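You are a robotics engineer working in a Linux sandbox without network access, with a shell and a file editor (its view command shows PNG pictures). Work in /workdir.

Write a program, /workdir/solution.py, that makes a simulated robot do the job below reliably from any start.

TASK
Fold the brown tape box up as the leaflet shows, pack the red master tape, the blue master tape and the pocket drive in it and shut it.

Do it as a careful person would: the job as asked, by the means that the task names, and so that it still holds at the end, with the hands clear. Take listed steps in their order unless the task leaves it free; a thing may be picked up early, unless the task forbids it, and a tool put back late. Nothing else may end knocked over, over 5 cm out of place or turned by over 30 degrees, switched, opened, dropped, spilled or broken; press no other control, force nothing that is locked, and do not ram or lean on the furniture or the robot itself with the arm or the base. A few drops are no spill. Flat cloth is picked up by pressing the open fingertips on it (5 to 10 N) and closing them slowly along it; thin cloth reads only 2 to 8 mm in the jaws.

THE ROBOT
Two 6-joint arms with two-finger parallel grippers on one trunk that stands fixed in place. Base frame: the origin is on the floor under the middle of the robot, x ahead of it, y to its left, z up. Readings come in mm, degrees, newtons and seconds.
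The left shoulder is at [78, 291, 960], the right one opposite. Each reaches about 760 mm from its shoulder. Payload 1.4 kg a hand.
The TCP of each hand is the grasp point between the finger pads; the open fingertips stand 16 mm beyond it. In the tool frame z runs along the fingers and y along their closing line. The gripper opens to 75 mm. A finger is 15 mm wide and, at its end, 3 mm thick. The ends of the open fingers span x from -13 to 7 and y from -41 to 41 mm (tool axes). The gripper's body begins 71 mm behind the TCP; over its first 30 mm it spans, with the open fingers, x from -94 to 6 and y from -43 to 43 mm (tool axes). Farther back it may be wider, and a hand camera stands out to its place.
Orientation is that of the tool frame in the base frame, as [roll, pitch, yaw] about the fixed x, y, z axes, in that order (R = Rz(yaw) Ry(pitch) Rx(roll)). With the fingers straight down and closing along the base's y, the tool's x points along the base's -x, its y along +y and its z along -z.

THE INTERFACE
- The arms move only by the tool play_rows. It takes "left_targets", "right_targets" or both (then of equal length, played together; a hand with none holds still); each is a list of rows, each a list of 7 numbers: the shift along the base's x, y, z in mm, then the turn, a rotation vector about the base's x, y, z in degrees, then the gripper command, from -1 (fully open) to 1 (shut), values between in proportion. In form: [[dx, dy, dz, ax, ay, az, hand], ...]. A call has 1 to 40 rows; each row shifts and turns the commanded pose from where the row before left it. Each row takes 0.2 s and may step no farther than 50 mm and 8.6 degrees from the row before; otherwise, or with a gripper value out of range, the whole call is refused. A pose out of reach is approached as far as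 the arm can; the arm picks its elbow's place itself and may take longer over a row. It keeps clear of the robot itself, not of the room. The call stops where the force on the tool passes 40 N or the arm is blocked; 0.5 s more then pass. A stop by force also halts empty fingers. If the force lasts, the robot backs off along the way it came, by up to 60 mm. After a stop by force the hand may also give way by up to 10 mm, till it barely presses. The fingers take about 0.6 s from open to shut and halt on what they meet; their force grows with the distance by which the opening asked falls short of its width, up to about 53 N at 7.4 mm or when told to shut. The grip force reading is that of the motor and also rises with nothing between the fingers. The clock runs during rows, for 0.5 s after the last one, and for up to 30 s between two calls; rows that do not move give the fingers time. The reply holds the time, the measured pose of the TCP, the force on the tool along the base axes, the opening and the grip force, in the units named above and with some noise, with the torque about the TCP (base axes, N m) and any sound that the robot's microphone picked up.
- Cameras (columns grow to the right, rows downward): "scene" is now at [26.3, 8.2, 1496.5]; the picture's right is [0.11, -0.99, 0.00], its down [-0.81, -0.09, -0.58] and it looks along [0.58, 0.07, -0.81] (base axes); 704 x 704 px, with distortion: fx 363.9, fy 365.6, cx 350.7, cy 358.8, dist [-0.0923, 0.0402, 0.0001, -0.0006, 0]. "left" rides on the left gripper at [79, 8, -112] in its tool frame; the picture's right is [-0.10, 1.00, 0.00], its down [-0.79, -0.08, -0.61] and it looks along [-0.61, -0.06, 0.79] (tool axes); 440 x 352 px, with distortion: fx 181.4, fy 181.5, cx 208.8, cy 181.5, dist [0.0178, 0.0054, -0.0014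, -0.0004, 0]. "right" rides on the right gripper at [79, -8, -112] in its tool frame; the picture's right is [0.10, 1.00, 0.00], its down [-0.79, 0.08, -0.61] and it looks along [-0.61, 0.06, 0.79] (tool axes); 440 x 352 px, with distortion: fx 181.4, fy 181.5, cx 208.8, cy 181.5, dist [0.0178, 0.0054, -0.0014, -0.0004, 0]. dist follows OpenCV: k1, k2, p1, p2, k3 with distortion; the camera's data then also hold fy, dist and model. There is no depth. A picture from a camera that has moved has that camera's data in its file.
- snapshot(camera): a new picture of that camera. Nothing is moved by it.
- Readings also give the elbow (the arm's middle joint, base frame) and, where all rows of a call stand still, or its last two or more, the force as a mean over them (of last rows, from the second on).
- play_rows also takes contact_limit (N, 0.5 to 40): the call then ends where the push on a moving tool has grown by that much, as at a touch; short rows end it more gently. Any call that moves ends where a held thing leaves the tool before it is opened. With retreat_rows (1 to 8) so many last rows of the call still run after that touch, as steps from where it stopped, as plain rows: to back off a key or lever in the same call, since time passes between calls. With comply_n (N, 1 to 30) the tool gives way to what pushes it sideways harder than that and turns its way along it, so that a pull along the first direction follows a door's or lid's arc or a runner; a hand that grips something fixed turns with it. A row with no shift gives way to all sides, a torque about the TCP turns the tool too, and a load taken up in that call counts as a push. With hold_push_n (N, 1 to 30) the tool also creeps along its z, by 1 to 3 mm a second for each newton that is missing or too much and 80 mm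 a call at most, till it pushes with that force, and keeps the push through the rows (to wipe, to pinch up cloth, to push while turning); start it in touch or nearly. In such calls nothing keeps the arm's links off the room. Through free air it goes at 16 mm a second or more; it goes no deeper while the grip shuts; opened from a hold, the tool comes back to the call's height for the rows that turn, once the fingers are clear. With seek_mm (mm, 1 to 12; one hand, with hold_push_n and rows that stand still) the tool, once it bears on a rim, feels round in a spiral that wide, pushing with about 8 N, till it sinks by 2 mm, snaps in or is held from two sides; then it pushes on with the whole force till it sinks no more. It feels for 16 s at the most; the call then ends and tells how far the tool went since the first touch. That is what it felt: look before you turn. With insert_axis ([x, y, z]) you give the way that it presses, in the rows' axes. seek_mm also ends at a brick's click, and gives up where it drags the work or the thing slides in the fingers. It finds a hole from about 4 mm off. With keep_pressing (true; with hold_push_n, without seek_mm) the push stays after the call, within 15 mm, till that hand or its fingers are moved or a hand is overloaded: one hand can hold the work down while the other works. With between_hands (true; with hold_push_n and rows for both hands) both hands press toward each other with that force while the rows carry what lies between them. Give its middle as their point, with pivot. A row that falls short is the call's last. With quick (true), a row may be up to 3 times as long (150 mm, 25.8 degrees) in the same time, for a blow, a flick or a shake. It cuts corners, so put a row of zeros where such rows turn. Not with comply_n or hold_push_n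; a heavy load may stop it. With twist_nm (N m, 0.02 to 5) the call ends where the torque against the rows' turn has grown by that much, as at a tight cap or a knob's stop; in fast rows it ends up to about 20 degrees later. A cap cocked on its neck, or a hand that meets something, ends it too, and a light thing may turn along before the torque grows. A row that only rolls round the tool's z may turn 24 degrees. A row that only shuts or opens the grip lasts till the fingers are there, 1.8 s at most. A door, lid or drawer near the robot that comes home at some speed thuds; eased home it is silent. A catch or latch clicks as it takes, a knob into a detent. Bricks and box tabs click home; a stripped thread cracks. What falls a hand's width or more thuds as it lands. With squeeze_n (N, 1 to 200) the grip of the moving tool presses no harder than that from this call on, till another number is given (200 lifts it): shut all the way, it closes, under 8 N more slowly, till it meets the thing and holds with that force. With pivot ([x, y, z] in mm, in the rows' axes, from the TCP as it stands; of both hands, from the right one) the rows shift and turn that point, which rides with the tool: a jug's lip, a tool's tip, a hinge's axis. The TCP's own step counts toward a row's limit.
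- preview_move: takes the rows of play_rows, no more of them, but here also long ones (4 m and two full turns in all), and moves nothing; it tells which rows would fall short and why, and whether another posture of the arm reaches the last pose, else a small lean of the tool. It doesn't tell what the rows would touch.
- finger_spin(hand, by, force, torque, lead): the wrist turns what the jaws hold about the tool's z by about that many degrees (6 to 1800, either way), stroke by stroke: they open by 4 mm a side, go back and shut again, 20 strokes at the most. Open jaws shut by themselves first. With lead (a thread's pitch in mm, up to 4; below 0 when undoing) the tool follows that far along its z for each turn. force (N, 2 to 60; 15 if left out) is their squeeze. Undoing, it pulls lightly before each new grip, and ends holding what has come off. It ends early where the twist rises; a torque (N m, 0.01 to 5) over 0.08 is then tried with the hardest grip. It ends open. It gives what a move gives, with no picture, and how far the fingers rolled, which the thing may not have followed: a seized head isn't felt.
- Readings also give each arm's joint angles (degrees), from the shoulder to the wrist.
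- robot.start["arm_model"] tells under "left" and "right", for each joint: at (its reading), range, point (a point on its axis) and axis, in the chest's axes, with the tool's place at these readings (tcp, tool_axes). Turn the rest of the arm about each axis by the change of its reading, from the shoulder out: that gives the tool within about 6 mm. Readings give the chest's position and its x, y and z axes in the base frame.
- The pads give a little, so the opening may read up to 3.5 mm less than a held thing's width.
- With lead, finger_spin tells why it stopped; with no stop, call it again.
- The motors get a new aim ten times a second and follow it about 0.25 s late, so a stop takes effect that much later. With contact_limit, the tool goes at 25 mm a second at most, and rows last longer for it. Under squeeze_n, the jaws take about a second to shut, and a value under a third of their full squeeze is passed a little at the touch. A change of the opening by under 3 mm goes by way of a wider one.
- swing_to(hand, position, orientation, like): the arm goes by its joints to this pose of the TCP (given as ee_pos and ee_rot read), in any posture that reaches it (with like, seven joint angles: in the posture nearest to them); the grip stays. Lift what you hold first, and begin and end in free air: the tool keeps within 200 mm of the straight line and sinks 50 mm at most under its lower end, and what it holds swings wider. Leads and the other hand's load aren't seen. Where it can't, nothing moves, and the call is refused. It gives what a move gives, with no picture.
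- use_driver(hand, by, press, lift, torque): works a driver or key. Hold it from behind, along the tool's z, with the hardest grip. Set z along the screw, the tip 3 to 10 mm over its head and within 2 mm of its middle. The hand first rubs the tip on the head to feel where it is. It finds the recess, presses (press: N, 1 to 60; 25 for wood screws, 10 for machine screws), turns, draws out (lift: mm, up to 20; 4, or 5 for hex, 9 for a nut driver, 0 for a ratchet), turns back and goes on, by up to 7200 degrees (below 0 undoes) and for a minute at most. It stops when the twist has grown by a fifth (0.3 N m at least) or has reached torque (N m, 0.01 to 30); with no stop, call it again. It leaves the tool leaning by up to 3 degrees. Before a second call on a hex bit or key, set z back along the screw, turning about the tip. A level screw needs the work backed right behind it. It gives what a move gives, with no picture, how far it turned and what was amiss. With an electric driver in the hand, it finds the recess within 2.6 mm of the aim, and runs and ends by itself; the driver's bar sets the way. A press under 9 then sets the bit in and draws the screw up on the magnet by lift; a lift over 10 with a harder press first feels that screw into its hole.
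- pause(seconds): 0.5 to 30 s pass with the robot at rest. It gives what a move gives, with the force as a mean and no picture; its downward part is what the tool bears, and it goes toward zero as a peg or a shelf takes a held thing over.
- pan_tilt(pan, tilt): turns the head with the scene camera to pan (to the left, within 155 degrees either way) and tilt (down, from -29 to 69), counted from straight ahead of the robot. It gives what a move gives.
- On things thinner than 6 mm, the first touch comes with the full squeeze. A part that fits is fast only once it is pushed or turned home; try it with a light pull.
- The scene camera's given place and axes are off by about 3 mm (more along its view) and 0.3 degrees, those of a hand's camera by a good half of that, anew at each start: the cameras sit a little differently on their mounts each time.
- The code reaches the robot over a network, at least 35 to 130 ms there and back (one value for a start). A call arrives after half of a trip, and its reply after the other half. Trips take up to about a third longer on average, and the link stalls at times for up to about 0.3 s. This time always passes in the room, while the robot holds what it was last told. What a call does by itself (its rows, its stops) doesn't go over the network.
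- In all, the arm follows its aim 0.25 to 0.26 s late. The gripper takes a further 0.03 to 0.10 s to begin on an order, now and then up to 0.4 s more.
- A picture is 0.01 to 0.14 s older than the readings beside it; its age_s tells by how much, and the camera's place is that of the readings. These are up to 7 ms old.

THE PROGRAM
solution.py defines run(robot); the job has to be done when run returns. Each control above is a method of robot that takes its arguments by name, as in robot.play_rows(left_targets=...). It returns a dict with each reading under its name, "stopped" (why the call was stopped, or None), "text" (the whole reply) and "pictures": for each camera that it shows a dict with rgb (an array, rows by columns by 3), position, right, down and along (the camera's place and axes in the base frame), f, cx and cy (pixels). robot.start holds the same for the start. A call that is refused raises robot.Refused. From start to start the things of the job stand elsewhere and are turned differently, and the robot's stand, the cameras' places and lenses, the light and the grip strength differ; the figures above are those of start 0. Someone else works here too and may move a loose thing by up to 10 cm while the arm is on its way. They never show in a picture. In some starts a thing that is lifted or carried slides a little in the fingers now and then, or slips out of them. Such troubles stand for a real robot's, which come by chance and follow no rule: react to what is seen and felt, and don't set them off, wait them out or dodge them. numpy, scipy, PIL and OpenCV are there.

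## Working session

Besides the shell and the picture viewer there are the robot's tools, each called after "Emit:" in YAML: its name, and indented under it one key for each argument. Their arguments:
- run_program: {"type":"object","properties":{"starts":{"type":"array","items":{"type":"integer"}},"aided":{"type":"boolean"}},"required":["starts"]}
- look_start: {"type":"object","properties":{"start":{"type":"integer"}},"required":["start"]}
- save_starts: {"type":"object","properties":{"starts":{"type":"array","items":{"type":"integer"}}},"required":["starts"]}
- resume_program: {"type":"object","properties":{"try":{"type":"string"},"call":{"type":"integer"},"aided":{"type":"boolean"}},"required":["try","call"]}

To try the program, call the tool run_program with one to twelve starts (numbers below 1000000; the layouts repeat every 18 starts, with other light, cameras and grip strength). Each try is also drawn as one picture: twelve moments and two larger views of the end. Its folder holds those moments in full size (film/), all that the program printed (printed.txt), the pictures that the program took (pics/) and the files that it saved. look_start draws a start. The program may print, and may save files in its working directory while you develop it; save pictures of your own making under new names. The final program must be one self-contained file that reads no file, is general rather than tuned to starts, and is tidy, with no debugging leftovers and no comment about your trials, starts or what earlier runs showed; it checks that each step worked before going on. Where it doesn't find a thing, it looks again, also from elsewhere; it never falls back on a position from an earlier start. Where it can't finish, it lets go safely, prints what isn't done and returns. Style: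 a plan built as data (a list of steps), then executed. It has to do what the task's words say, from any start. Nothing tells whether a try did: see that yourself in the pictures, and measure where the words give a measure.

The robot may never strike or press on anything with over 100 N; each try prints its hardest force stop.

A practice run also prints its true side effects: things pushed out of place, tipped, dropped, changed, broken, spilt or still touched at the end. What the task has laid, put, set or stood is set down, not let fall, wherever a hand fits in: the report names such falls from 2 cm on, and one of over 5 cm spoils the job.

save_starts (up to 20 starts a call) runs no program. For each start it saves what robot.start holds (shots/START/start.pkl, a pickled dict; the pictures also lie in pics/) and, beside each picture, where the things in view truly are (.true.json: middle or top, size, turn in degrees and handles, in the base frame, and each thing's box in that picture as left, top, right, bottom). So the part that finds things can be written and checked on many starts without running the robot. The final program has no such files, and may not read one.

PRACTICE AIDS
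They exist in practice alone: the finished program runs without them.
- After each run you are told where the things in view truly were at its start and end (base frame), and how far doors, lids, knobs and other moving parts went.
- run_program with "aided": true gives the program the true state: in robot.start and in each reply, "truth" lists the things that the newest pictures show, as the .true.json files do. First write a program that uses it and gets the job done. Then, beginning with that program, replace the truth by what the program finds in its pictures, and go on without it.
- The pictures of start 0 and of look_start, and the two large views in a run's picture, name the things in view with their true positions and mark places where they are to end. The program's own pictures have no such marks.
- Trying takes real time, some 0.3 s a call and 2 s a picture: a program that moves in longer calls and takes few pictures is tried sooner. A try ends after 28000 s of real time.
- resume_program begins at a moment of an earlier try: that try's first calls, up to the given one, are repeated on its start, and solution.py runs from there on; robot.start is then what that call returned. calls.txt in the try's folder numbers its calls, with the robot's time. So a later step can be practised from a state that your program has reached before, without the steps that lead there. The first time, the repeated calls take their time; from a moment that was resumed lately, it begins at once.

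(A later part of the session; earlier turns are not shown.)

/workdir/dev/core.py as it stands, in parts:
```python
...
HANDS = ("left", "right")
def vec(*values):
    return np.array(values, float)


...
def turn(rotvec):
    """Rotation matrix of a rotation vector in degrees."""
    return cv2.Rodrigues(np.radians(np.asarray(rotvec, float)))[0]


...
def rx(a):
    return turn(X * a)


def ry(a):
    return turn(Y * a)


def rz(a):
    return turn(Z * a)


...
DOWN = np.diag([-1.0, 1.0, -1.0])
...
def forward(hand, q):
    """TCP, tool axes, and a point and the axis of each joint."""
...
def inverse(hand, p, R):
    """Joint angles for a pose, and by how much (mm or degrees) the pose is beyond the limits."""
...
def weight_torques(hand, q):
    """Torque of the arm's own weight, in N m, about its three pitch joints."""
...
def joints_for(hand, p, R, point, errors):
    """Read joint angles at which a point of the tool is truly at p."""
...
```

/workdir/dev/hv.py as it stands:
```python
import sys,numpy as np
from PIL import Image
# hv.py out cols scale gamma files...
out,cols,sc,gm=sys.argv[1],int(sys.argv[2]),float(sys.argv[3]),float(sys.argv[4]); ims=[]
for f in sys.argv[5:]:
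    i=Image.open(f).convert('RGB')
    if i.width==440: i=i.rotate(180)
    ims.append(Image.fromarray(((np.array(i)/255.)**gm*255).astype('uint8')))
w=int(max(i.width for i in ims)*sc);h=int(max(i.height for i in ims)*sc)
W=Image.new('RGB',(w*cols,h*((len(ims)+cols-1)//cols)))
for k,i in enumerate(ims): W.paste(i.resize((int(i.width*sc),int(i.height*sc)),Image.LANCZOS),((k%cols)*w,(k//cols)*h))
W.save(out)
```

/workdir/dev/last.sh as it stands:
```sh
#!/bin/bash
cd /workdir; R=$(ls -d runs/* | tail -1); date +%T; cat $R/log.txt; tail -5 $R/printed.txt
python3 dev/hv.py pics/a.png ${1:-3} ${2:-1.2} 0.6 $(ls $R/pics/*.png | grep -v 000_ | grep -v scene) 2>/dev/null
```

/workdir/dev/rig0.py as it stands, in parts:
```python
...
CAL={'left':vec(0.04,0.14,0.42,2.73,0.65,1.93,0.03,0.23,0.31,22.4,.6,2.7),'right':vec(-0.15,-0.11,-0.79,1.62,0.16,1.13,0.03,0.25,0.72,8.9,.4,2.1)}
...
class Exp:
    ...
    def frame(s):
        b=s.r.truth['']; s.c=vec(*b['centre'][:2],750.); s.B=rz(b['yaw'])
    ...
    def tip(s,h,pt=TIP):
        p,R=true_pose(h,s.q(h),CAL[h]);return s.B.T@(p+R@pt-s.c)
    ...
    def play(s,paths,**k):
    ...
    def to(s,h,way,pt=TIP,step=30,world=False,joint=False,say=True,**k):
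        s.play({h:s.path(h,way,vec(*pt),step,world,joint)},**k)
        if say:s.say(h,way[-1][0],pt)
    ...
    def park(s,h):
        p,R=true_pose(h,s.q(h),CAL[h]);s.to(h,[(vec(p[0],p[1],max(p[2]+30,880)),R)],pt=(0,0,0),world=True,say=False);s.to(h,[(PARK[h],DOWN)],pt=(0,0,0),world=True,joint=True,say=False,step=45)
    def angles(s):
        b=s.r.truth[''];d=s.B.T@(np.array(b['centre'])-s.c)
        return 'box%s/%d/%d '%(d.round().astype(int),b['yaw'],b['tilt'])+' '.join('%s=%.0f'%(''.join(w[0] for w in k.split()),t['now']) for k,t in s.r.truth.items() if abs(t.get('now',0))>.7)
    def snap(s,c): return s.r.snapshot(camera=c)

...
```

```bash
cd /workdir/dev; cat > e11.py <<'E'
def main(robot):
    A=Exp(robot)
    for h in HANDS: A.park(h)
    A.snap('scene')
    R=rx(15)@DOWN
    A.to('right',[([0,-240,60],R,20)],joint=True,say=False)
    A.to('right',[([0,-240,26],R,20)],say=False);A.to('right',[([0,-240,10],R,20)],say=False,step=8)
    Rh=rx(-30)@DOWN
    A.to('left',[([0,50,70],Rh,0)],joint=True,say=False);A.to('left',[([0,50,12],Rh,0)],say=False);A.to('left',[([0,56,-30],Rh,0)],step=8)
    A.to('right',[([0,-340,10],R,20),([0,-340,60],R,20)],say=False)
    A.snap('scene');A.frame()
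    pt=(0,-37.5,16)
    T=A.r.truth
    def say():
        L=A.last;A.r.p(A.tip('right',vec(*pt))[1:],(A.B.T@L['right_contact_force'])[1:],'%.0f'%(A.B.T@(np.array(T['']['centre'])-A.c))[1],T['']['tilt'],[T[k]['now'] for k in('front wall','wall top','inner wall')])
    R=rx(14)@DOWN
    def go(way,step=6): A.to('right',[([0,y,z],R,75) for y,z in way],pt,step=step,say=False);say()
    go([(-216,40)],30);go([(-216,12)],15)
    for p in ([-214,-4],[-160,-4],[-160,10],[-160,20],[-160,30],[-160,40],[-155,50],[-150,62]): go([p])
    A.snap('right')
    go([(-215,55)],15)
    A.snap('right')
    if T['front wall']['now']<5: return
    go([(-220,30),(-215,8)],10)
    for y,z in ((-170,8),(-140,15),(-120,20),(-105,22),(-95,22),(-85,22),(-75,22),(-65,22)):
        go([(y,z)],8)
        if y>-125: go([(y-45,z)],10)
    A.snap('right')
    A.r.pause(seconds=20);say()
E
cat core.py rig0.py e11.py > ../solution.py
```

```text
(no output)
```

Emit:
run_program:
  starts: [14]
  aided: true

```text
start 14: the program ran to its end; ended at 34 s after 26 calls; force stops 0; side effects: tape box is still touched; picture: runs/019_start14/film.png
truly, at the start (base frame, mm): brown tape box middle [331.0, 69.0, 751.0], turned 7.0 degrees; master tape middle [359.0, -167.0, 760.0], turned -66.0 degrees; brown tape box inside top [331.0, 70.0, 753.0], turned 7.0 degrees; master tape middle [283.0, -289.0, 758.0], turned 136.0 degrees; pocket drive middle [508.0, -250.0, 760.0], turned 91.0 degrees; brown tape box left side middle [215.0, 54.0, 751.0], turned to -0.0 degrees (shut 90.0, open 0.0); brown tape box front wall middle [347.0, -53.0, 751.0], turned to -0.0 degrees (shut 90.0, open 0.0); brown tape box left front ear middle [231.0, -68.0, 751.0], turned to -0.0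 degrees (shut 90.0, open 0.0); brown tape box back wall middle [316.0, 190.0, 751.0], turned to 0.0 degrees (shut 90.0, open 0.0); brown tape box left back ear middle [200.0, 175.0, 751.0], turned to 0.0 degrees (shut 90.0, open 0.0); brown tape box wall top middle [350.0, -81.0, 751.0], turned to -0.0 degrees (shut 90.0, open 0.0); brown tape box right side middle [448.0, 83.0, 751.0], turned to -0.0 degrees (shut 90.0, open 0.0); brown tape box inner wall middle [354.0, -110.0, 751.0], turned to 0.0 degrees (shut 90.0, open 0.0); brown tape box right front ear middle [463.0, -38.0, 751.0], turned to -0.0 degrees (shut 90.0, open 0.0); brown tape box right back ear middle [432.0, 204.0, 751.0], turned to 0.0 degrees (shut 90.0, open 0.0); brown tape box lid middle [302.0, 306.0, 751.0], turned to 0.0 degrees (shut 90.0, open 0.0)
truly, at the end (base frame, mm): brown tape box middle [333.0, 62.0, 751.0], turned 7.0 degrees; master tape middle [371.0, -248.0, 758.0], turned -66.0 degrees; brown tape box inside top [333.0, 64.0, 753.0], turned 7.0 degrees; master tape middle [283.0, -289.0, 758.0], turned 136.0 degrees; pocket drive middle [508.0, -250.0, 760.0], turned 91.0 degrees; brown tape box back wall middle [318.0, 184.0, 752.0], turned to 0.1 degrees (shut 90.0, open 0.0); brown tape box inner wall middle [355.0, -116.0, 752.0], turned to 0.1 degrees (shut 90.0, open 0.0); brown tape box wall top middle [352.0, -88.0, 752.0], turned to 0.2 degrees (shut 90.0, open 0.0); brown tape box front wall middle [348.0, -59.0, 752.0], turned to 0.4 degrees (shut 90.0, open 0.0); brown tape box right back ear middle [434.0, 197.0, 752.0], turned to 0.1 degrees (shut 90.0, open 0.0); brown tape box right side middle [449.0, 77.0, 752.0], turned to 0.1 degrees (shut 90.0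, open 0.0); brown tape box left back ear middle [202.0, 169.0, 752.0], turned to 0.1 degrees (shut 90.0, open 0.0); brown tape box left side middle [217.0, 48.0, 752.0], turned to 0.1 degrees (shut 90.0, open 0.0); brown tape box left front ear middle [232.0, -74.0, 752.0], turned to -0.0 degrees (shut 90.0, open 0.0); brown tape box right front ear middle [464.0, -45.0, 752.0], turned to -0.0 degrees (shut 90.0, open 0.0); brown tape box lid middle [304.0, 300.0, 752.0], turned to -0.1 degrees (shut 90.0, open 0.0)
truly, parts that move: brown tape box left side turns from 90 (shut) to 0 (open) degrees: -0 at the start, -0 to 0.1 on the way, 0.1 at the end; brown tape box front wall turns from 90 (shut) to 0 (open) degrees: -0 at the start, -0 to 7.1 on the way, 0.4 at the end; brown tape box left front ear turns from 90 (shut) to 0 (open) degrees: -0 at the start, -0 to -0 on the way, -0 at the end; brown tape box back wall turns from 90 (shut) to 0 (open) degrees: 0 at the start, 0 to 0.1 on the way, 0.1 at the end; brown tape box left back ear turns from 90 (shut) to 0 (open) degrees: 0 at the start, 0 to 0.1 on the way, 0.1 at the end; brown tape box wall top turns from 90 (shut) to 0 (open) degrees: -0 at the start, -0.1 to 4.9 on the way, 0.2 at the end; brown tape box right side turns from 90 (shut) to 0 (open) degrees: -0 at the start, -0 to 0.1 on the way, 0.1 at the end; brown tape box inner wall turns from 90 (shut) to 0 (open) degrees: 0 at the start, -0.1 to 4.3 on the way, 0.1 at the end
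```

```bash
cd /workdir; dev/last.sh 3 1
```

```text
04:02:55
#11 l [  0.  56. -30.] tip [ 0.1 48.   1.8] F [-2 12 24] w 0.1 box[ 1 -2  1]/7/0  
#14 [-217.1   39.8] [-0.   0.5] -1 0 [0.1, -0.0, -0.0]
#15 [-215.5   14.4] [-0.   0.3] -1 0 [0.1, -0.0, -0.0]
#16 [-214.8    2.2] [-1.8  5.2] -1 0 [0.1, -0.0, -0.0]
#17 [-199.5    2. ] [-7.5  5.1] -1 0 [0.1, -0.0, -0.0]
#18 [-199.4    3.5] [-6.8 -1.2] -1 0 [0.4, -0.0, -0.0]
#19 [-199.4   13.5] [-6.8 -1.8] -1 0 [3.9, 2.1, 1.6]
#20 [-197.7   24. ] [-6.3 -0.4] -1 0 [7.1, 4.9, 4.3]
#21 [-171.6   35.7] [-0.5 -1.4] -1 0 [0.4, 0.2, 0.1]
#22 [-158.3   45.9] [ 0.4 -0.4] -1 0 [0.4, 0.2, 0.1]
#23 [-153.6   56.9] [-0.1 -0.3] -2 0 [0.4, 0.2, 0.1]
#25 [-214.2   54. ] [ 0.5 -0.2] -2 0 [0.4, 0.2, 0.1]
#26 wall 52.638997316360474 snap 6.794641971588135
```

```bash
cd /workdir/dev; cat > fitk.py <<'E'
exec(open('core.py').read())
import pickle,glob
np.set_printoptions(suppress=True,precision=2,linewidth=200)
D={h:[] for h in HANDS}
for run in (11,12,14,15,16,18,19):
    L=pickle.load(open(glob.glob('../runs/%03d*'%run)[0]+'/log.pkl','rb'))
    qq=lambda o,h:np.array(o[h+'_joint angles'])[[0,1,3,4,5,6]]
    C={h:list(forward(h,qq(L[0][2],h))[:2]) for h in HANDS}
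    for n,k,o in L[1:]:
        if n!='play_rows':continue
        for h in HANDS:
            for r in k.get(h+'_targets',[]): C[h]=[C[h][0]+r[:3],turn(r[3:6])@C[h][1]]
            qc=inverse(h,*C[h])[0];q=qq(o,h);p,R,at,ax=forward(h,q)
            tau=(np.cross(ax,p-at)@np.array(o[h+'_contact_force']))/1000+ax@np.array(o[h+'_torque'])
            D[h].append(np.r_[qc-q,tau,weight_torques(h,q),run])
import matplotlib
E
sed -i '$d' fitk.py; cat >> fitk.py <<'E'
for h in HANDS:
    d=np.array(D[h]);print(h,len(d))
    for j in range(6):
        A=np.c_[d[:,6+j],np.ones(len(d))]
        if 1<=j<=3:A=np.c_[A,d[:,12+j-1]]
        x=np.linalg.lstsq(A,d[:,j],rcond=None)[0];print(j+1,'deg/Nm,off,grav',x,'res %.2f'%np.std(A@x-d[:,j]),'range tau',d[:,6+j].min().round(2),d[:,6+j].max().round(2),'kp %.1f'%(-57.3/x[0]))
E
python3 fitk.py
```

```text
left 251
1 deg/Nm,off,grav [-0.72  0.  ] res 0.24 range tau -2.53 1.51 kp 80.0
2 deg/Nm,off,grav [-0.73  0.27 -0.03] res 0.43 range tau -5.8 0.97 kp 78.2
3 deg/Nm,off,grav [-0.47  0.47 -0.08] res 0.39 range tau -2.95 1.71 kp 122.1
4 deg/Nm,off,grav [-1.87 -0.47 -1.59] res 1.38 range tau -1.15 1.22 kp 30.7
5 deg/Nm,off,grav [-5.02 -0.15] res 0.57 range tau -1.55 0.8 kp 11.4
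6 deg/Nm,off,grav [-2.58 -0.12] res 0.23 range tau -0.31 0.35 kp 22.2
right 251
1 deg/Nm,off,grav [-0.78 -0.12] res 0.24 range tau -4.38 0.78 kp 73.4
2 deg/Nm,off,grav [-0.8  -0.71  0.09] res 0.37 range tau -6.72 1.14 kp 71.4
3 deg/Nm,off,grav [-0.55 -0.15  0.03] res 0.24 range tau -1.86 1.61 kp 104.2
4 deg/Nm,off,grav [-2.11 -0.06 -1.84] res 0.67 range tau -1.17 1.41 kp 27.1
5 deg/Nm,off,grav [-4.61 -0.28] res 0.54 range tau -0.72 1.45 kp 12.4
6 deg/Nm,off,grav [-4.37 -0.08] res 0.29 range tau -0.38 0.2 kp 13.1
```

```bash
cd /workdir/dev; cat >> fitk.py <<'E'
for h in HANDS:
    d=np.array(D[h]);i=np.argsort(d[:,9])[::18];print(h);print(d[i][:,[1,7,2,8,3,9,4,10,5,11,14,15]])
E
python3 fitk.py | tail -32
```

```text
5 deg/Nm,off,grav [-4.61 -0.28] res 0.54 range tau -0.72 1.45 kp 12.4
6 deg/Nm,off,grav [-4.37 -0.08] res 0.29 range tau -0.38 0.2 kp 13.1
left
[[-0.32 -0.19  0.4  -1.29  5.78 -1.15 -2.59  0.6   1.06 -0.27  0.15 18.  ]
 [ 1.09 -2.92  1.53 -2.12 -2.34 -0.48 -0.28  0.06 -0.14 -0.08  0.45 15.  ]
 [ 0.01  0.04 -0.19 -0.34 -0.05 -0.33 -0.25  0.07 -0.1  -0.    0.1  19.  ]
 [ 1.22 -2.41  1.53 -1.61 -0.5  -0.28 -1.38  0.2   0.14 -0.09  0.53 15.  ]
 [-0.27 -0.02  0.19 -0.2   0.07 -0.14 -0.7  -0.05 -0.2  -0.02  0.05 15.  ]
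 [-0.28  0.33 -0.13  0.05  0.29 -0.04 -0.62 -0.13  0.7   0.02  0.91 12.  ]
 [ 1.51 -2.3   0.74 -1.34 -1.36  0.03 -0.25  0.03 -0.35 -0.06  0.07 15.  ]
 [-0.26 -0.16 -0.5   0.03  0.05  0.08 -0.58 -0.01 -0.18  0.03  0.33 15.  ]
 [ 3.65 -4.77  0.72 -1.12 -1.87  0.13  6.24 -1.35 -0.8   0.23  0.68 16.  ]
 [ 3.85 -5.05  0.62 -1.11 -2.27  0.2   6.14 -1.27 -0.7   0.27  0.67 16.  ]
 [ 3.05 -3.48  0.38 -1.07 -2.6   0.26  6.18 -1.2  -0.84  0.29  0.38 14.  ]
 [ 0.05  0.22 -0.38  0.56  0.24  0.35  0.    0.01 -0.   -0.03 -0.01 16.  ]
 [ 4.03 -5.16  0.55 -1.05 -3.78  0.52  6.92 -1.34 -0.9   0.27  0.47 19.  ]
 [ 2.39 -3.97  1.08 -1.28 -3.33  0.63 -0.92  0.22 -0.06 -0.01  0.44 15.  ]]
right
[[ 0.16 -0.56  0.52 -1.23 -0.32 -1.17 -0.34  0.02 -0.28 -0.16  0.17 14.  ]
 [-0.32 -0.    0.1  -0.31  0.28 -0.28 -0.26  0.07 -0.29 -0.03  0.03 14.  ]
 [-0.42  0.03  0.1  -0.23  0.18 -0.2  -0.26  0.11 -0.39 -0.02  0.03 15.  ]
 [-0.32  0.03  0.1  -0.11  0.28 -0.15 -0.26 -0.06 -0.29  0.    0.03 14.  ]
 [-0.42 -0.1   0.1  -0.2   0.18 -0.11 -0.26  0.03 -0.39  0.    0.03 12.  ]
 [-0.42 -0.03  0.2  -0.11  0.18 -0.06 -0.26 -0.04 -0.39  0.01  0.03 15.  ]
 [ 1.72 -2.75  0.81 -1.65 -2.6  -0.02 -1.74  0.44  0.29  0.01  0.16 16.  ]
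 [-0.67  0.17 -0.09  0.13  0.46  0.02 -0.12 -0.05 -0.19  0.03  0.11 16.  ]
 [-0.67  0.28  0.12  0.3   0.07  0.06  0.72 -0.1  -0.51 -0.01 -0.06 16.  ]
 [ 2.07 -1.44  0.32 -0.53 -1.7   0.1   2.68 -0.38 -0.47  0.11  0.46 15.  ]
 [-0.63  0.44 -0.49  0.47 -0.37  0.17 -4.88  0.93  1.25 -0.28  0.21 16.  ]
 [ 2.17 -1.65  0.32 -0.38 -1.8   0.24  2.48 -0.63 -0.47  0.12  0.46 15.  ]
 [ 2.17 -1.98  0.42 -0.41 -1.9   0.37  2.28 -0.7  -0.47  0.18  0.46 15.  ]
 [-0.49  0.35 -0.4   0.89 -0.    0.51  0.17 -0.07  0.19  0.02  0.12 16.  ]]
```

```bash
cd /workdir/dev; cat >> rig0.py <<'E'
    def push(s,h,way,**k):
        """way: (p,R,w,pt,[(tool point, force)])"""
        out=[]
        for p,R,w,pt,loads in way:
            q=joints_for(h,s.c+s.B@vec(*p),s.B@R,vec(*pt),CAL[h]);tcp,Rt,at,ax=forward(h,q)
            for a,f in loads: q=q+vec(.72,.72,.72,5.7,5.7,5.7)*(np.cross(ax,tcp+Rt@vec(*a)-at)@(s.B@vec(*f)))/1000
            out.append((q,w))
        s.play({h:out},**k)
E
cat > e12.py <<'E'
def main(robot):
    A=Exp(robot)
    for h in HANDS: A.park(h)
    A.snap('scene')
    ang=lambda:A.r.truth['right side']['now']
    R0=rz(-90)@DOWN
    def pose(tilt,w,g,N,No=0,z=0,s=72):
        return ((s,10,z),ry(tilt)@R0,g,(0,-w/2,16),[((0,-w/2,16),(0,0,-N)),((0,w/2,16),(0,0,-No))])
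    def go(way,**k):
        A.push('left',way,**k);w=A.last['left_grip_width'];A.r.p('in',A.tip('left',vec(0,-w/2,16)),'out',A.tip('left',vec(0,w/2,16)),'w',w,'g',A.last['left_grasp_force'],'F',(A.B.T@A.last['left_contact_force']).round().astype(int),A.angles())
    A.to('left',[([72,10,50],ry(3)@R0,75)],(0,-37.5,16),joint=True,say=False)
    go([pose(3,75,75,0,z=z) for z in(30,15,8)])
    go([pose(3,75,75,N,min(N,4)) for N in(0,3,8,14,20,26)])
    go([pose(3,71,0,26,4)]*5,squeeze_n=12)
    for t in (-2,-7,-12,-18,-24,-31,-38,-45):
        w=A.last['left_grip_width'];go([pose(t+d,w,0,26) for d in(3,0)])
        if ang()<2 and t<-5:break
    A.snap('left')
    go([pose(t,75,75,26)]*3,squeeze_n=200)
    A.r.pause(seconds=10);A.r.p(A.angles())
E
cat core.py rig0.py e12.py > ../solution.py
```

```text
(no output)
```

Emit:
run_program:
  starts: [14]
  aided: true

```text
start 14: the program ran to its end; ended at 36 s after 20 calls; force stops 0; side effects: tape box is still touched; picture: runs/020_start14/film.png
truly, at the start (base frame, mm): brown tape box middle [331.0, 69.0, 751.0], turned 7.0 degrees; master tape middle [359.0, -167.0, 760.0], turned -66.0 degrees; brown tape box inside top [331.0, 70.0, 753.0], turned 7.0 degrees; master tape middle [283.0, -289.0, 758.0], turned 136.0 degrees; pocket drive middle [508.0, -250.0, 760.0], turned 91.0 degrees; brown tape box left side middle [215.0, 54.0, 751.0], turned to -0.0 degrees (shut 90.0, open 0.0); brown tape box front wall middle [347.0, -53.0, 751.0], turned to -0.0 degrees (shut 90.0, open 0.0); brown tape box left front ear middle [231.0, -68.0, 751.0], turned to -0.0 degrees (shut 90.0, open 0.0); brown tape box back wall middle [316.0, 190.0, 751.0], turned to 0.0 degrees (shut 90.0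, open 0.0); brown tape box left back ear middle [200.0, 175.0, 751.0], turned to 0.0 degrees (shut 90.0, open 0.0); brown tape box wall top middle [350.0, -81.0, 751.0], turned to -0.0 degrees (shut 90.0, open 0.0); brown tape box right side middle [448.0, 83.0, 751.0], turned to -0.0 degrees (shut 90.0, open 0.0); brown tape box inner wall middle [354.0, -110.0, 751.0], turned to 0.0 degrees (shut 90.0, open 0.0); brown tape box right front ear middle [463.0, -38.0, 751.0], turned to -0.0 degrees (shut 90.0, open 0.0); brown tape box right back ear middle [432.0, 204.0, 751.0], turned to 0.0 degrees (shut 90.0, open 0.0); brown tape box lid middle [302.0, 306.0, 751.0], turned to 0.0 degrees (shut 90.0, open 0.0)
truly, at the end (base frame, mm): brown tape box middle [335.0, 69.0, 751.0], turned 7.0 degrees; master tape middle [361.0, -167.0, 760.0], turned -67.0 degrees; brown tape box inside top [335.0, 71.0, 753.0], turned 7.0 degrees; master tape middle [283.0, -289.0, 758.0], turned 136.0 degrees; pocket drive middle [508.0, -250.0, 760.0], turned 91.0 degrees; brown tape box right side middle [451.0, 84.0, 754.0], turned to 6.2 degrees (shut 90.0, open 0.0); brown tape box right back ear middle [435.0, 205.0, 754.0], turned to 0.0 degrees (shut 90.0, open 0.0); brown tape box right front ear middle [467.0, -38.0, 754.0], turned to -0.0 degrees (shut 90.0, open 0.0); brown tape box back wall middle [320.0, 190.0, 751.0], turned to 0.1 degrees (shut 90.0, open 0.0); brown tape box front wall middle [351.0, -52.0, 752.0], turned to 0.0 degrees (shut 90.0, open 0.0); brown tape box wall top middle [355.0, -81.0, 752.0], turned to -0.0 degrees (shut 90.0, open 0.0); brown tape box left side middle [219.0, 54.0, 752.0], turned to 0.0 degrees (shut 90.0, open 0.0); brown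 tape box inner wall middle [358.0, -109.0, 752.0], turned to -0.0 degrees (shut 90.0, open 0.0); brown tape box left back ear middle [204.0, 175.0, 752.0], turned to 0.0 degrees (shut 90.0, open 0.0); brown tape box left front ear middle [235.0, -67.0, 752.0], turned to -0.0 degrees (shut 90.0, open 0.0); brown tape box lid middle [305.0, 306.0, 752.0], turned to -0.1 degrees (shut 90.0, open 0.0)
truly, parts that move: brown tape box left side turns from 90 (shut) to 0 (open) degrees: -0 at the start, -0 to -0 on the way, 0 at the end; brown tape box front wall turns from 90 (shut) to 0 (open) degrees: -0 at the start, -0 to -0 on the way, 0 at the end; brown tape box left front ear turns from 90 (shut) to 0 (open) degrees: -0 at the start, -0 to -0 on the way, -0 at the end; brown tape box back wall turns from 90 (shut) to 0 (open) degrees: 0 at the start, 0 to 0.1 on the way, 0.1 at the end; brown tape box left back ear turns from 90 (shut) to 0 (open) degrees: 0 at the start, 0 to 0 on the way, 0 at the end; brown tape box wall top turns from 90 (shut) to 0 (open) degrees: -0 at the start, -0 to -0 on the way, -0 at the end; brown tape box right side turns from 90 (shut) to 0 (open) degrees: -0 at the start, -0 to 18.2 on the way, 6.2 at the end; brown tape box inner wall turns from 90 (shut) to 0 (open) degrees: 0 at the start, 0 to 0 on the way, -0 at the end
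```

```bash
cd /workdir; dev/last.sh 1 1.5
```

```text
04:06:14
#7 in [72.3  8.2 11.6] out [147.4   8.4   8.4] w 75.1 g 0.1 F [0 1 1] box[0 0 1]/7/0 
#8 in [70.3  9.2 -5.5] out [144.6   9.2  -9.1] w 74.4 g 0.0 F [-4  0 27] box[0 0 1]/7/0 
#9 in [70.8 10.4 -6.3] out [142.3  10.4  -9.9] w 71.6 g 9.4 F [ 0 -2 26] box[1 0 1]/7/0 
#10 in [69.8  9.  -4.3] out [141.1   8.9  -3. ] w 71.3 g 8.3 F [ 2 -2 24] box[1 0 1]/7/0 rs=6
#11 in [67.9  9.2 -4.8] out [138.2   9.1   1.9] w 70.6 g 14.6 F [ 2 -2 24] box[1 0 1]/7/0 rs=12
#12 in [66.6  8.9 -4.6] out [136.    8.7   7.2] w 70.3 g 11.6 F [ 3 -2 26] box[1 0 1]/7/0 rs=18
#13 in [68.4 10.9 -3.8] out [117.6  11.    9.3] w 50.9 g 0.1 F [ 0 -2 24] box[2 0 1]/7/0 rs=6
#14 in [68.8 11.1 -3. ] out [91.6 11.1  5.5] w 24.4 g 0.1 F [-1 -2 25] box[3 0 1]/7/0 rs=6
#15 in [68.5 10.7 -3.2] out [68.6 10.7 -3.2] w 0.1 g 0.1 F [-1 -1 25] box[4 0 1]/7/0 rs=6
#16 in [65.8  9.5 -5. ] out [65.8  9.5 -5. ] w 0.0 g 0.0 F [ 1 -1 26] box[4 0 1]/7/0 rs=6
#17 in [66.8  8.8 -4.4] out [66.8  8.8 -4.4] w 0.0 g 0.1 F [-1 -2 27] box[4 0 1]/7/0 rs=6
#19 in [68.1  9.7 -2.3] out [120.3   9.6  49. ] w 73.2 g 0.0 F [-1 -1 24] box[4 0 1]/7/0 rs=6
#20 box[4 0 1]/7/0 rs=6
#20 wall 50.434813261032104 snap 4.135467052459717
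```

```bash
cd /workdir/dev; cat > e12.py <<'E'
def main(robot):
    A=Exp(robot)
    for h in HANDS: A.park(h)
    A.snap('scene')
    ang=lambda:A.r.truth['right side']['now']
    R0=rz(-90)@DOWN
    def pose(tilt,w,g,N,No=0,z=0,s=72):
        return ((s,10,z),ry(tilt)@R0,g,(0,-w/2,16),[((0,-w/2,16),(0,0,-N)),((0,w/2,16),(0,0,-No))])
    def go(way,say=True,**k):
        A.push('left',way,**k);w=A.last['left_grip_width']
        if say:A.r.p('in',A.tip('left',vec(0,-w/2,16))[::2],'out',A.tip('left',vec(0,w/2,16))[::2],'w',w,'g',A.last['left_grasp_force'],'F',(A.B.T@A.last['left_contact_force']).round().astype(int)[::2],A.angles())
    W=lambda:A.last['left_grip_width']
    A.to('left',[([72,10,50],ry(3)@R0,75)],(0,-37.5,16),joint=True,say=False)
    go([pose(3,75,75,0,z=z) for z in(30,15,8)],0)
    go([pose(3,75,75,N,min(N,4)) for N in(0,3,8,14,20,28)],0)
    for cyc,(sq,ts) in enumerate(((15,(-6,-12,-17,-22)),(15,(-6,-14,-22,-28)),(15,(-6,-14)))):
        go([pose(3,71,0,28,3)]*5,squeeze_n=sq)
        t0=3
        for t in ts:
            go([pose(x,W(),0,28) for x in np.linspace(t0,t,4)[1:]]);t0=t
            if ang()>75 or W()<40:break
        go([pose(t,75,75,28)]*2+[pose(x,75,75,28) for x in np.linspace(t,3,5)],squeeze_n=200)
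        if cyc<2:A.snap('left')
        if ang()>45:break
    for w in (50,30,15,0): go([pose(0,max(w,3),w,12,s=88-w*.2)]*2)
    for t in (-15,-30,-45,-55):
        go([pose(x,3,0,10,s=89) for x in np.linspace(0,t,8)])
        go([pose(t,3,0,10,s=89)]+[pose(x,30,30,10,s=86) for x in np.linspace(t,0,6)]+[pose(0,60,60,10,s=80)]*2)
    A.r.pause(seconds=10);A.r.p(A.angles());A.r.pause(seconds=30);A.r.p(A.angles());A.snap('left')
E
cat core.py rig0.py e12.py > ../solution.py
```

```text
(no output)
```

Emit:
run_program:
  starts: [14]
  aided: true

```text
start 14: the program ran to its end; ended at 105 s after 41 calls; force stops 1, the hardest at 40 N; side effects: tape box right side is still touched; picture: runs/021_start14/film.png
truly, at the start (base frame, mm): brown tape box middle [331.0, 69.0, 751.0], turned 7.0 degrees; master tape middle [359.0, -167.0, 760.0], turned -66.0 degrees; brown tape box inside top [331.0, 70.0, 753.0], turned 7.0 degrees; master tape middle [283.0, -289.0, 758.0], turned 136.0 degrees; pocket drive middle [508.0, -250.0, 760.0], turned 91.0 degrees; brown tape box left side middle [215.0, 54.0, 751.0], turned to -0.0 degrees (shut 90.0, open 0.0); brown tape box front wall middle [347.0, -53.0, 751.0], turned to -0.0 degrees (shut 90.0, open 0.0); brown tape box left front ear middle [231.0, -68.0, 751.0], turned to -0.0 degrees (shut 90.0, open 0.0); brown tape box back wall middle [316.0, 190.0, 751.0], turned to 0.0 degrees (shut 90.0, open 0.0); brown tape box left back ear middle [200.0, 175.0, 751.0], turned to 0.0 degrees (shut 90.0, open 0.0); brown tape box wall top middle [350.0, -81.0, 751.0], turned to -0.0 degrees (shut 90.0, open 0.0); brown tape box right side middle [448.0, 83.0, 751.0], turned to -0.0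 degrees (shut 90.0, open 0.0); brown tape box inner wall middle [354.0, -110.0, 751.0], turned to 0.0 degrees (shut 90.0, open 0.0); brown tape box right front ear middle [463.0, -38.0, 751.0], turned to -0.0 degrees (shut 90.0, open 0.0); brown tape box right back ear middle [432.0, 204.0, 751.0], turned to 0.0 degrees (shut 90.0, open 0.0); brown tape box lid middle [302.0, 306.0, 751.0], turned to 0.0 degrees (shut 90.0, open 0.0)
truly, at the end (base frame, mm): brown tape box middle [314.0, 72.0, 754.0], turned 4.0 degrees; master tape middle [352.0, -169.0, 760.0], turned -57.0 degrees; brown tape box inside top [314.0, 74.0, 755.0], turned 4.0 degrees; master tape middle [283.0, -289.0, 758.0], turned 136.0 degrees; pocket drive middle [508.0, -250.0, 760.0], turned 91.0 degrees; brown tape box right side middle [431.0, 80.0, 751.0], turned to 1.4 degrees (shut 90.0, open 0.0); brown tape box right back ear middle [423.0, 201.0, 752.0], turned to 0.8 degrees (shut 90.0, open 0.0); brown tape box right front ear middle [439.0, -43.0, 752.0], turned to 1.0 degrees (shut 90.0, open 0.0); brown tape box back wall middle [306.0, 194.0, 754.0], turned to 0.0 degrees (shut 90.0, open 0.0); brown tape box front wall middle [322.0, -50.0, 754.0], turned to 0.2 degrees (shut 90.0, open 0.0); brown tape box wall top middle [324.0, -79.0, 754.0], turned to -0.3 degrees (shut 90.0, open 0.0); brown tape box right lid wing middle [405.0, 321.0, 752.0], turned to 1.4 degrees (shut 90.0, open 0.0); brown tape box inner wall middle [325.0, -107.0, 754.0], turned to -0.2 degrees (shut 90.0, open 0.0); brown tape box left side middle [197.0, 65.0, 756.0], turned to 0.1 degrees (shut 90.0, open 0.0); brown tape box lid middle [299.0, 311.0, 754.0], turned to -0.1 degrees (shut 90.0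, open 0.0); brown tape box left back ear middle [189.0, 186.0, 756.0], turned to 0.1 degrees (shut 90.0, open 0.0)
truly, parts that move: brown tape box left side turns from 90 (shut) to 0 (open) degrees: -0 at the start, -0 to 0.1 on the way, 0.1 at the end; brown tape box front wall turns from 90 (shut) to 0 (open) degrees: -0 at the start, -0 to 0.3 on the way, 0.2 at the end; brown tape box left front ear turns from 90 (shut) to 0 (open) degrees: -0 at the start, -0 to 0.1 on the way, 0.1 at the end; brown tape box back wall turns from 90 (shut) to 0 (open) degrees: 0 at the start, 0 to 0.8 on the way, 0 at the end; brown tape box left back ear turns from 90 (shut) to 0 (open) degrees: 0 at the start, 0 to 0.1 on the way, 0.1 at the end; brown tape box wall top turns from 90 (shut) to 0 (open) degrees: -0 at the start, -0.3 to -0 on the way, -0.3 at the end; brown tape box right side turns from 90 (shut) to 0 (open) degrees: -0 at the start, -0 to 44.6 on the way, 1.4 at the end; brown tape box inner wall turns from 90 (shut) to 0 (open) degrees: 0 at the start, -0.3 to 0 on the way, -0.2 at the end
```

```bash
cd /workdir; dev/last.sh 3 1
```

```text
04:10:06
#9 in [70.7 -6.2] out [142.6  -9.7] w 72.0 g 11.3 F [ 2 28] box[2 0 1]/7/0 
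#10 in [68.2 -5. ] out [139.4   0.8] w 71.5 g 15.5 F [ 3 26] box[2 0 1]/7/0 rs=11
#11 in [67.  -4.4] out [136.7   7.6] w 70.8 g 11.8 F [ 2 27] box[2 0 1]/7/0 rs=18
#12 in [68.7 -4. ] out [114.2   7.1] w 46.8 g 0.0 F [ 0 26] box[3 0 1]/7/0 rs=4
#13 in [67.7 -3.9] out [90.9  3.9] w 24.5 g 0.2 F [ 0 26] box[3 0 1]/7/0 rs=4
#14 in [74.5 -4.7] out [149.  -7.] w 74.5 g 0.1 F [ 0 25] box[4 0 1]/7/0 rs=4
#16 in [71.7 -6.7] out [143.7  -9.9] w 72.0 g 9.4 F [ 3 27] box[4 0 1]/7/0 rs=4
#17 in [69.8 -4.8] out [140.9   1.1] w 71.3 g 13.0 F [ 3 26] box[4 0 1]/7/0 rs=15
#18 in [68.5 -4.1] out [136.9  10.4] w 70.0 g 13.9 F [ 3 26] box[4 0 1]/7/0 rs=25
#19 in [74.2 -3.9] out [130.9  17.8] w 60.7 g 7.8 F [ 3 22] box[4 0 1]/7/0 rs=36
#20 in [83.2 -3.6] out [125.1  19. ] w 47.6 g 10.6 F [ 5 20] box[-1 -1  1]/7/0 rs=35
#21 in [91.1 -5.6] out [165.8  -3. ] w 74.8 g 0.0 F [ 1 25] box[-1 -1  2]/7/0 rs=10
#23 in [89.7 -6.8] out [138.3  -8. ] w 48.6 g 0.0 F [ 2 29] box[-1 -1  2]/7/0 rs=10
#24 in [85.9 -5.3] out [133.3   1.3] w 47.8 g 11.6 F [ 4 24] box[-1 -1  1]/7/0 rs=20
#25 in [84.1 -4.4] out [130.1   8.8] w 47.8 g 10.7 F [ 5 25] box[-1 -1  1]/7/0 rs=28
#26 in [90.8 -5.3] out [165.1  -2.6] w 74.3 g 0.2 F [ 0 24] box[-1 -1  1]/7/0 rs=14
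#27 in [90.8 -1.3] out [140.8   0.8] w 50.1 g 0.1 F [ 3 12] box[-1 -1  1]/7/0 rs=13
#28 in [100.5   3.5] out [133.    5.6] w 32.6 g 12.1 F [ 4 13] box[-5  0  1]/7/0 rs=19
#29 in [104.9   9.4] out [124.3  10.8] w 19.4 g 26.2 F [ 3 15] box[-11   0   1]/7/0 rs=25
#30 in [106.6  12.7] out [123.3  14. ] w 16.7 g 53.2 F [ 4 17] box[-11   0   1]/7/0 rs=29
#31 in [102.   21.1] out [115.8  25.7] w 14.6 g 53.2 F [ 2 21] box[-11   0   1]/7/0 rs=45
#32 STOP stopped in row 3 (left hand): the force on the tool passed its limit at 40 N (the readings are from after the stop); the commanded pose is now the measured one []
#32 in [90.3  4.9] out [118.5  13.5] w 29.5 g 0.0 F [0 2] box[-14   2   1]/7/0 rs=9 rbe=1 rlw=1
#33 in [93.1  1.3] out [93.2  1.4] w 0.1 g 35.7 F [ 1 11] box[-8  2  7]/6/3 bw=1 rs=4 rbe=1 rlw=1
#34 in [91.9 -1.2] out [151.2   1.6] w 59.3 g 0.2 F [ 4 11] box[-13   5   6]/4/3 rs=3 rbe=1 rlw=1
#35 in [94.4  2.7] out [94.4  2.7] w 0.0 g 37.5 F [ 1 12] box[-12   4   4]/5/2 rs=2 rfe=1 rbe=1 rlw=2
#36 in [92.9 -1.1] out [152.3   1.8] w 59.4 g 0.0 F [2 8] box[-14   5   4]/4/1 rs=2 rfe=1 rbe=1 rlw=2
#37 in [90.2  3.4] out [90.3  3.6] w 0.2 g 39.6 F [ 0 12] box[-14   5   4]/4/1 rs=2 rfe=1 rbe=1 rlw=1
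#38 in [90.8 -1.5] out [150.4   1. ] w 59.6 g 0.1 F [ 1 10] box[-17   5   4]/4/1 rs=1 rfe=1 rbe=1 rlw=1
#39 box[-17   5   4]/4/1 rs=1 rfe=1 rbe=1 rlw=1
#40 box[-17   5   4]/4/1 rs=1 rfe=1 rbe=1 rlw=1
#41 wall 134.4186909198761 snap 6.598641395568848
```

```bash
cd /workdir/dev; cat > e12.py <<'E'
def main(robot):
    A=Exp(robot)
    for h in HANDS: A.park(h)
    A.snap('scene')
    ang=lambda:A.r.truth['right side']['now']
    R0=rz(-90)@DOWN
    def pose(tilt,w,g,N,No=0,z=0,s=72,H=0):
        return ((s,10,z),ry(tilt)@R0,g,(0,-w/2,16),[((0,-w/2,16),(-H,0,-N)),((0,w/2,16),(0,0,-No))])
    def go(way,say=True,**k):
        A.push('left',way,**k);w=A.last['left_grip_width']
        if say:A.r.p('in',A.tip('left',vec(0,-w/2,16))[::2],'out',A.tip('left',vec(0,w/2,16))[::2],'w',w,'g',A.last['left_grasp_force'],'F',(A.B.T@A.last['left_contact_force']).round().astype(int)[::2],A.angles())
    W=lambda:A.last['left_grip_width']
    A.to('left',[([72,10,50],ry(3)@R0,75)],(0,-37.5,16),joint=True,say=False)
    go([pose(3,75,75,0,z=z) for z in(30,15,8)],0)
    go([pose(3,75,75,N,min(N,4)) for N in(0,3,8,14,20,28)],0)
    for cyc,(sq,ts) in enumerate(((12,(-6,-11)),(11,(-10,-20,-30)),(11,(-8,-16,-24)),(11,(-10,-20)),(11,(-20,-35)),(11,(-30,-50)))):
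        for i in range(4):
            w=W();go([pose(3,max(w-12,20) if cyc>1 else 71,0,28,3 if cyc<2 else 0,H=2)]*3,0,squeeze_n=sq)
            if abs(W()-w)<1 or cyc<2:break
        go([pose(3,W(),0,28,3 if cyc<2 else 0,H=2)]*2)
        t0=3
        for t in ts:
            go([pose(x,W(),0,28,H=4) for x in np.linspace(t0,t,4)[1:]]);t0=t
        w=W();go([pose(t+(3-t)*f,w+(75-w)*f,w+(75-w)*min(1,f*1.5),28) for f in np.linspace(.2,1,5)],squeeze_n=200)
        if cyc in(1,3):A.snap('left')
    A.r.pause(seconds=10);A.r.p(A.angles());A.r.pause(seconds=30);A.r.p(A.angles());A.snap('left')
E
cat core.py rig0.py e12.py > ../solution.py
```

```text
(no output)
```

Emit:
run_program:
  starts: [14]
  aided: true

```text
start 14: the program ran to its end; ended at 112 s after 53 calls; force stops 0; side effects: tape box is still touched; picture: runs/022_start14/film.png
truly, at the start (base frame, mm): brown tape box middle [331.0, 69.0, 751.0], turned 7.0 degrees; master tape middle [359.0, -167.0, 760.0], turned -66.0 degrees; brown tape box inside top [331.0, 70.0, 753.0], turned 7.0 degrees; master tape middle [283.0, -289.0, 758.0], turned 136.0 degrees; pocket drive middle [508.0, -250.0, 760.0], turned 91.0 degrees; brown tape box left side middle [215.0, 54.0, 751.0], turned to -0.0 degrees (shut 90.0, open 0.0); brown tape box front wall middle [347.0, -53.0, 751.0], turned to -0.0 degrees (shut 90.0, open 0.0); brown tape box left front ear middle [231.0, -68.0, 751.0], turned to -0.0 degrees (shut 90.0, open 0.0); brown tape box back wall middle [316.0, 190.0, 751.0], turned to 0.0 degrees (shut 90.0, open 0.0); brown tape box left back ear middle [200.0, 175.0, 751.0], turned to 0.0 degrees (shut 90.0, open 0.0); brown tape box wall top middle [350.0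, -81.0, 751.0], turned to -0.0 degrees (shut 90.0, open 0.0); brown tape box right side middle [448.0, 83.0, 751.0], turned to -0.0 degrees (shut 90.0, open 0.0); brown tape box inner wall middle [354.0, -110.0, 751.0], turned to 0.0 degrees (shut 90.0, open 0.0); brown tape box right front ear middle [463.0, -38.0, 751.0], turned to -0.0 degrees (shut 90.0, open 0.0); brown tape box right back ear middle [432.0, 204.0, 751.0], turned to 0.0 degrees (shut 90.0, open 0.0); brown tape box lid middle [302.0, 306.0, 751.0], turned to 0.0 degrees (shut 90.0, open 0.0)
truly, at the end (base frame, mm): brown tape box middle [327.0, 69.0, 751.0], turned 7.0 degrees; master tape middle [357.0, -167.0, 760.0], turned -63.0 degrees; brown tape box inside top [326.0, 71.0, 753.0], turned 7.0 degrees; master tape middle [283.0, -289.0, 758.0], turned 136.0 degrees; pocket drive middle [508.0, -250.0, 760.0], turned 91.0 degrees; brown tape box right side middle [426.0, 81.0, 776.0], turned to 71.4 degrees (shut 90.0, open 0.0); brown tape box right back ear middle [411.0, 202.0, 775.0], turned to -0.8 degrees (shut 90.0, open 0.0); brown tape box right front ear middle [441.0, -40.0, 776.0], turned to -0.8 degrees (shut 90.0, open 0.0); brown tape box back wall middle [311.0, 190.0, 752.0], turned to 0.1 degrees (shut 90.0, open 0.0); brown tape box front wall middle [342.0, -52.0, 752.0], turned to 0.0 degrees (shut 90.0, open 0.0); brown tape box wall top middle [345.0, -81.0, 752.0], turned to -0.1 degrees (shut 90.0, open 0.0); brown tape box inner wall middle [349.0, -109.0, 752.0], turned to -0.0 degrees (shut 90.0, open 0.0); brown tape box right lid wing middle [403.0, 323.0, 752.0], turned to 0.0 degrees (shut 90.0, open 0.0); brown tape box left side middle [210.0, 55.0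, 752.0], turned to 0.0 degrees (shut 90.0, open 0.0); brown tape box lid middle [297.0, 307.0, 752.0], turned to -0.1 degrees (shut 90.0, open 0.0); brown tape box left back ear middle [195.0, 175.0, 752.0], turned to 0.0 degrees (shut 90.0, open 0.0)
truly, parts that move: brown tape box left side turns from 90 (shut) to 0 (open) degrees: -0 at the start, -0 to -0 on the way, 0 at the end; brown tape box front wall turns from 90 (shut) to 0 (open) degrees: -0 at the start, -0 to -0 on the way, 0 at the end; brown tape box left front ear turns from 90 (shut) to 0 (open) degrees: -0 at the start, -0 to -0 on the way, -0 at the end; brown tape box back wall turns from 90 (shut) to 0 (open) degrees: 0 at the start, 0 to 0.2 on the way, 0.1 at the end; brown tape box left back ear turns from 90 (shut) to 0 (open) degrees: 0 at the start, 0 to 0 on the way, 0 at the end; brown tape box wall top turns from 90 (shut) to 0 (open) degrees: -0 at the start, -0.1 to -0 on the way, -0.1 at the end; brown tape box right side turns from 90 (shut) to 0 (open) degrees: -0 at the start, -0 to 136.7 on the way, 71.4 at the end; brown tape box inner wall turns from 90 (shut) to 0 (open) degrees: 0 at the start, 0 to 0 on the way, -0 at the end
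```

```bash
cd /workdir; dev/last.sh 3 1
```

```text
04:14:10
#10 in [68.4 -6.6] out [141.4 -10.4] w 73.1 g 8.4 F [-1 27] box[1 0 1]/7/0 
#11 in [64.3 -5.6] out [136.4  -1.3] w 72.2 g 13.6 F [ 6 26] box[1 0 1]/7/0 rs=10
#12 in [63.1 -4.7] out [134.3   5.3] w 71.9 g 10.6 F [ 7 27] box[1 0 1]/7/0 rs=17
#13 in [71.  -5.3] out [145.5  -8.4] w 74.6 g 0.1 F [-1 25] box[1 0 1]/7/0 rs=2
#15 in [69.2 -6.8] out [141.7 -10.7] w 72.6 g 7.9 F [ 0 28] box[2 0 1]/7/0 rs=2
#16 in [64.4 -4.8] out [135.2   4.7] w 71.4 g 10.2 F [ 6 27] box[2 0 1]/7/0 rs=18
#17 in [62.4 -4.6] out [128.6  15.6] w 69.3 g 9.5 F [ 5 27] box[2 0 1]/7/0 rs=32
#18 in [61.  -6.9] out [120.5  22.1] w 66.2 g 8.3 F [ 6 25] box[2 0 1]/7/0 rs=45
#19 in [72.6 -4.7] out [147.5  -7.5] w 74.9 g 0.0 F [ 1 25] box[2 0 1]/7/0 rs=18
#23 in [70.8 -5.6] out [139.6  -8.9] w 68.9 g 10.8 F [ 2 25] box[2 0 1]/7/0 rs=19
#24 in [65.5 -5. ] out [132.    1.4] w 66.8 g 10.0 F [ 5 27] box[2 0 1]/7/0 rs=33
#25 in [64.4 -4.9] out [127.    9.5] w 64.3 g 8.6 F [ 5 28] box[2 0 1]/7/0 rs=44
#26 in [63.7 -4.9] out [119.9  16.7] w 60.3 g 8.8 F [ 6 25] box[2 0 1]/7/0 rs=56
#27 in [74.5 -4.9] out [149.2  -7.3] w 74.7 g 0.1 F [-1 25] box[2 0 1]/7/0 rs=26
#30 in [71.5 -5.3] out [135.4  -8.2] w 64.0 g 7.9 F [ 1 25] box[2 0 1]/7/0 rs=28
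#31 in [66.3 -4.7] out [125.5   3.3] w 59.7 g 7.5 F [ 5 26] box[2 0 1]/7/0 rs=47
#32 in [65.4 -4.8] out [107.9   8.2] w 44.5 g 0.3 F [ 4 25] box[2 0 1]/7/0 rs=77
#33 in [75.  -4.9] out [150.   -7.1] w 75.0 g 0.1 F [ 0 25] box[2 0 1]/7/0 rs=37
#39 in [70.4 -5.7] out [91.2 -7. ] w 20.8 g 9.2 F [ 4 25] box[3 0 1]/7/0 rs=87
#40 in [65.3 -5.5] out [82.8 -0.2] w 18.3 g 7.4 F [ 7 26] box[3 0 1]/7/0 rs=110
#41 in [68.1 -6.6] out [75.9 -1.5] w 9.3 g 7.8 F [ 6 24] box[3 0 1]/7/0 rs=135 rfe=-1 rbe=-1
#42 in [79.8 -5.2] out [154.8  -5.7] w 75.0 g 0.0 F [ 1 25] box[3 0 1]/7/0 rs=68 rfe=-1 rbe=-1
#47 in [75.1 -5.9] out [90.4 -6.7] w 15.3 g 8.6 F [ 4 26] box[2 0 1]/7/0 rs=90 rfe=-1 rbe=-1
#48 in [73.9 -3. ] out [76.  -1.9] w 2.4 g 42.1 F [ 6 24] box[-4  0  1]/7/0 rs=121 rfe=-1 rbe=-1
#49 in [71.8 -7.2] out [73.8 -5. ] w 3.0 g 13.5 F [ 6 26] box[-4  0  1]/7/0 rs=137 rfe=-4 rbe=-4
#50 in [83.8 -4.9] out [158.6  -4.4] w 74.8 g 0.0 F [ 0 25] box[-4  0  1]/7/0 rs=72 rfe=-1 rbe=-1
#51 box[-4  0  1]/7/0 rs=72 rfe=-1 rbe=-1
#52 box[-4  0  1]/7/0 rs=71 rfe=-1 rbe=-1
#53 wall 156.18248414993286 snap 7.540226221084595
```

```bash
cd /workdir/dev; cat > e12.py <<'E'
def main(robot):
    A=Exp(robot)
    for h in HANDS: A.park(h)
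    A.snap('scene')
    ang=lambda:A.r.truth['right side']['now']
    R0=rz(-90)@DOWN
    def pose(tilt,w,g,N,No=0,z=0,s=72,H=0):
        return ((s,10,z),ry(tilt)@R0,g,(0,-w/2,16),[((0,-w/2,16),(-H,0,-N)),((0,w/2,16),(0,0,-No))])
    def go(way,say=True,**k):
        A.push('left',way,**k);w=A.last['left_grip_width']
        if say:A.r.p('in',A.tip('left',vec(0,-w/2,16))[::2],'out',A.tip('left',vec(0,w/2,16))[::2],'w',w,'g',A.last['left_grasp_force'],'F',(A.B.T@A.last['left_contact_force']).round().astype(int)[::2],A.angles())
    W=lambda:A.last['left_grip_width']
    def back(t,N=28,s=72,t1=3):
        w=W();go([pose(t+(t1-t)*f,w+(75-w)*f,w+(75-w)*min(1,f*1.5),N,s=s) for f in np.linspace(.2,1,5)],squeeze_n=200)
    A.to('left',[([72,10,50],ry(3)@R0,75)],(0,-37.5,16),joint=True,say=False)
    go([pose(3,75,75,0,z=z) for z in(30,15,8)]+[pose(3,75,75,N,min(N,4)) for N in(0,3,8,14,20,28)],0)
    for cyc,(w0,t,w1) in enumerate(((71,-11,71),(71,-35,64),(66,-28,50))):
        go([pose(3,w0,0,28,3 if cyc<2 else 0,H=1)]*5+[pose(3+(t-3)*f,w0+(w1-w0)*f,0,28,H=3) for f in np.linspace(0,1,int(-t/3)+2)[1:]],squeeze_n=11)
        if cyc<2:back(t)
    for i in range(3): go([pose(t,max(W()-14,10),0,28,H=3)]*3)
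    back(t);A.r.p('hold')
    for sec in (1,30):
        for w in (55,35,20): go([pose(3,w,w,28)]*2,0)
        go([pose(x,18,0,28,H=2) for x in np.linspace(0,-30,6)],squeeze_n=11)
        A.r.pause(seconds=sec);A.r.p(A.angles());back(-30)
    A.r.p('flat')
    for N2,sec in ((3,1),(12,1),(12,30)):
        go([pose(-22,75,75,0,z=z,s=s) for z,s in((10,72),(20,60),(20,45),(10,32))]+[pose(-22,75,75,N,s=32) for N in(0,6,14,22)],0)
        go([pose(-22-(75-w)*.3,w,w,22,s=32) for w in(68,61,54,47,40)])
        go([pose(t,36,36,22,s=32) for t in(-28,-22,-16)])
        go([pose(t,36,36,18,No,s=32) for t,No in((-10,N2/2),(-5,N2),(-3,N2))])
        A.r.pause(seconds=sec)
        if N2==3:A.snap('left')
        go([pose(t,w,w,10,s=32) for t,w in((-10,36),(-20,42),(-25,52),(-25,64),(-22,75))]+[pose(-22,75,75,0,s=s,z=6) for s in(40,55,70)])
    A.r.pause(seconds=30);A.r.p(A.angles());A.snap('left')
E
cat core.py rig0.py e12.py > ../solution.py
```

```text
(no output)
```

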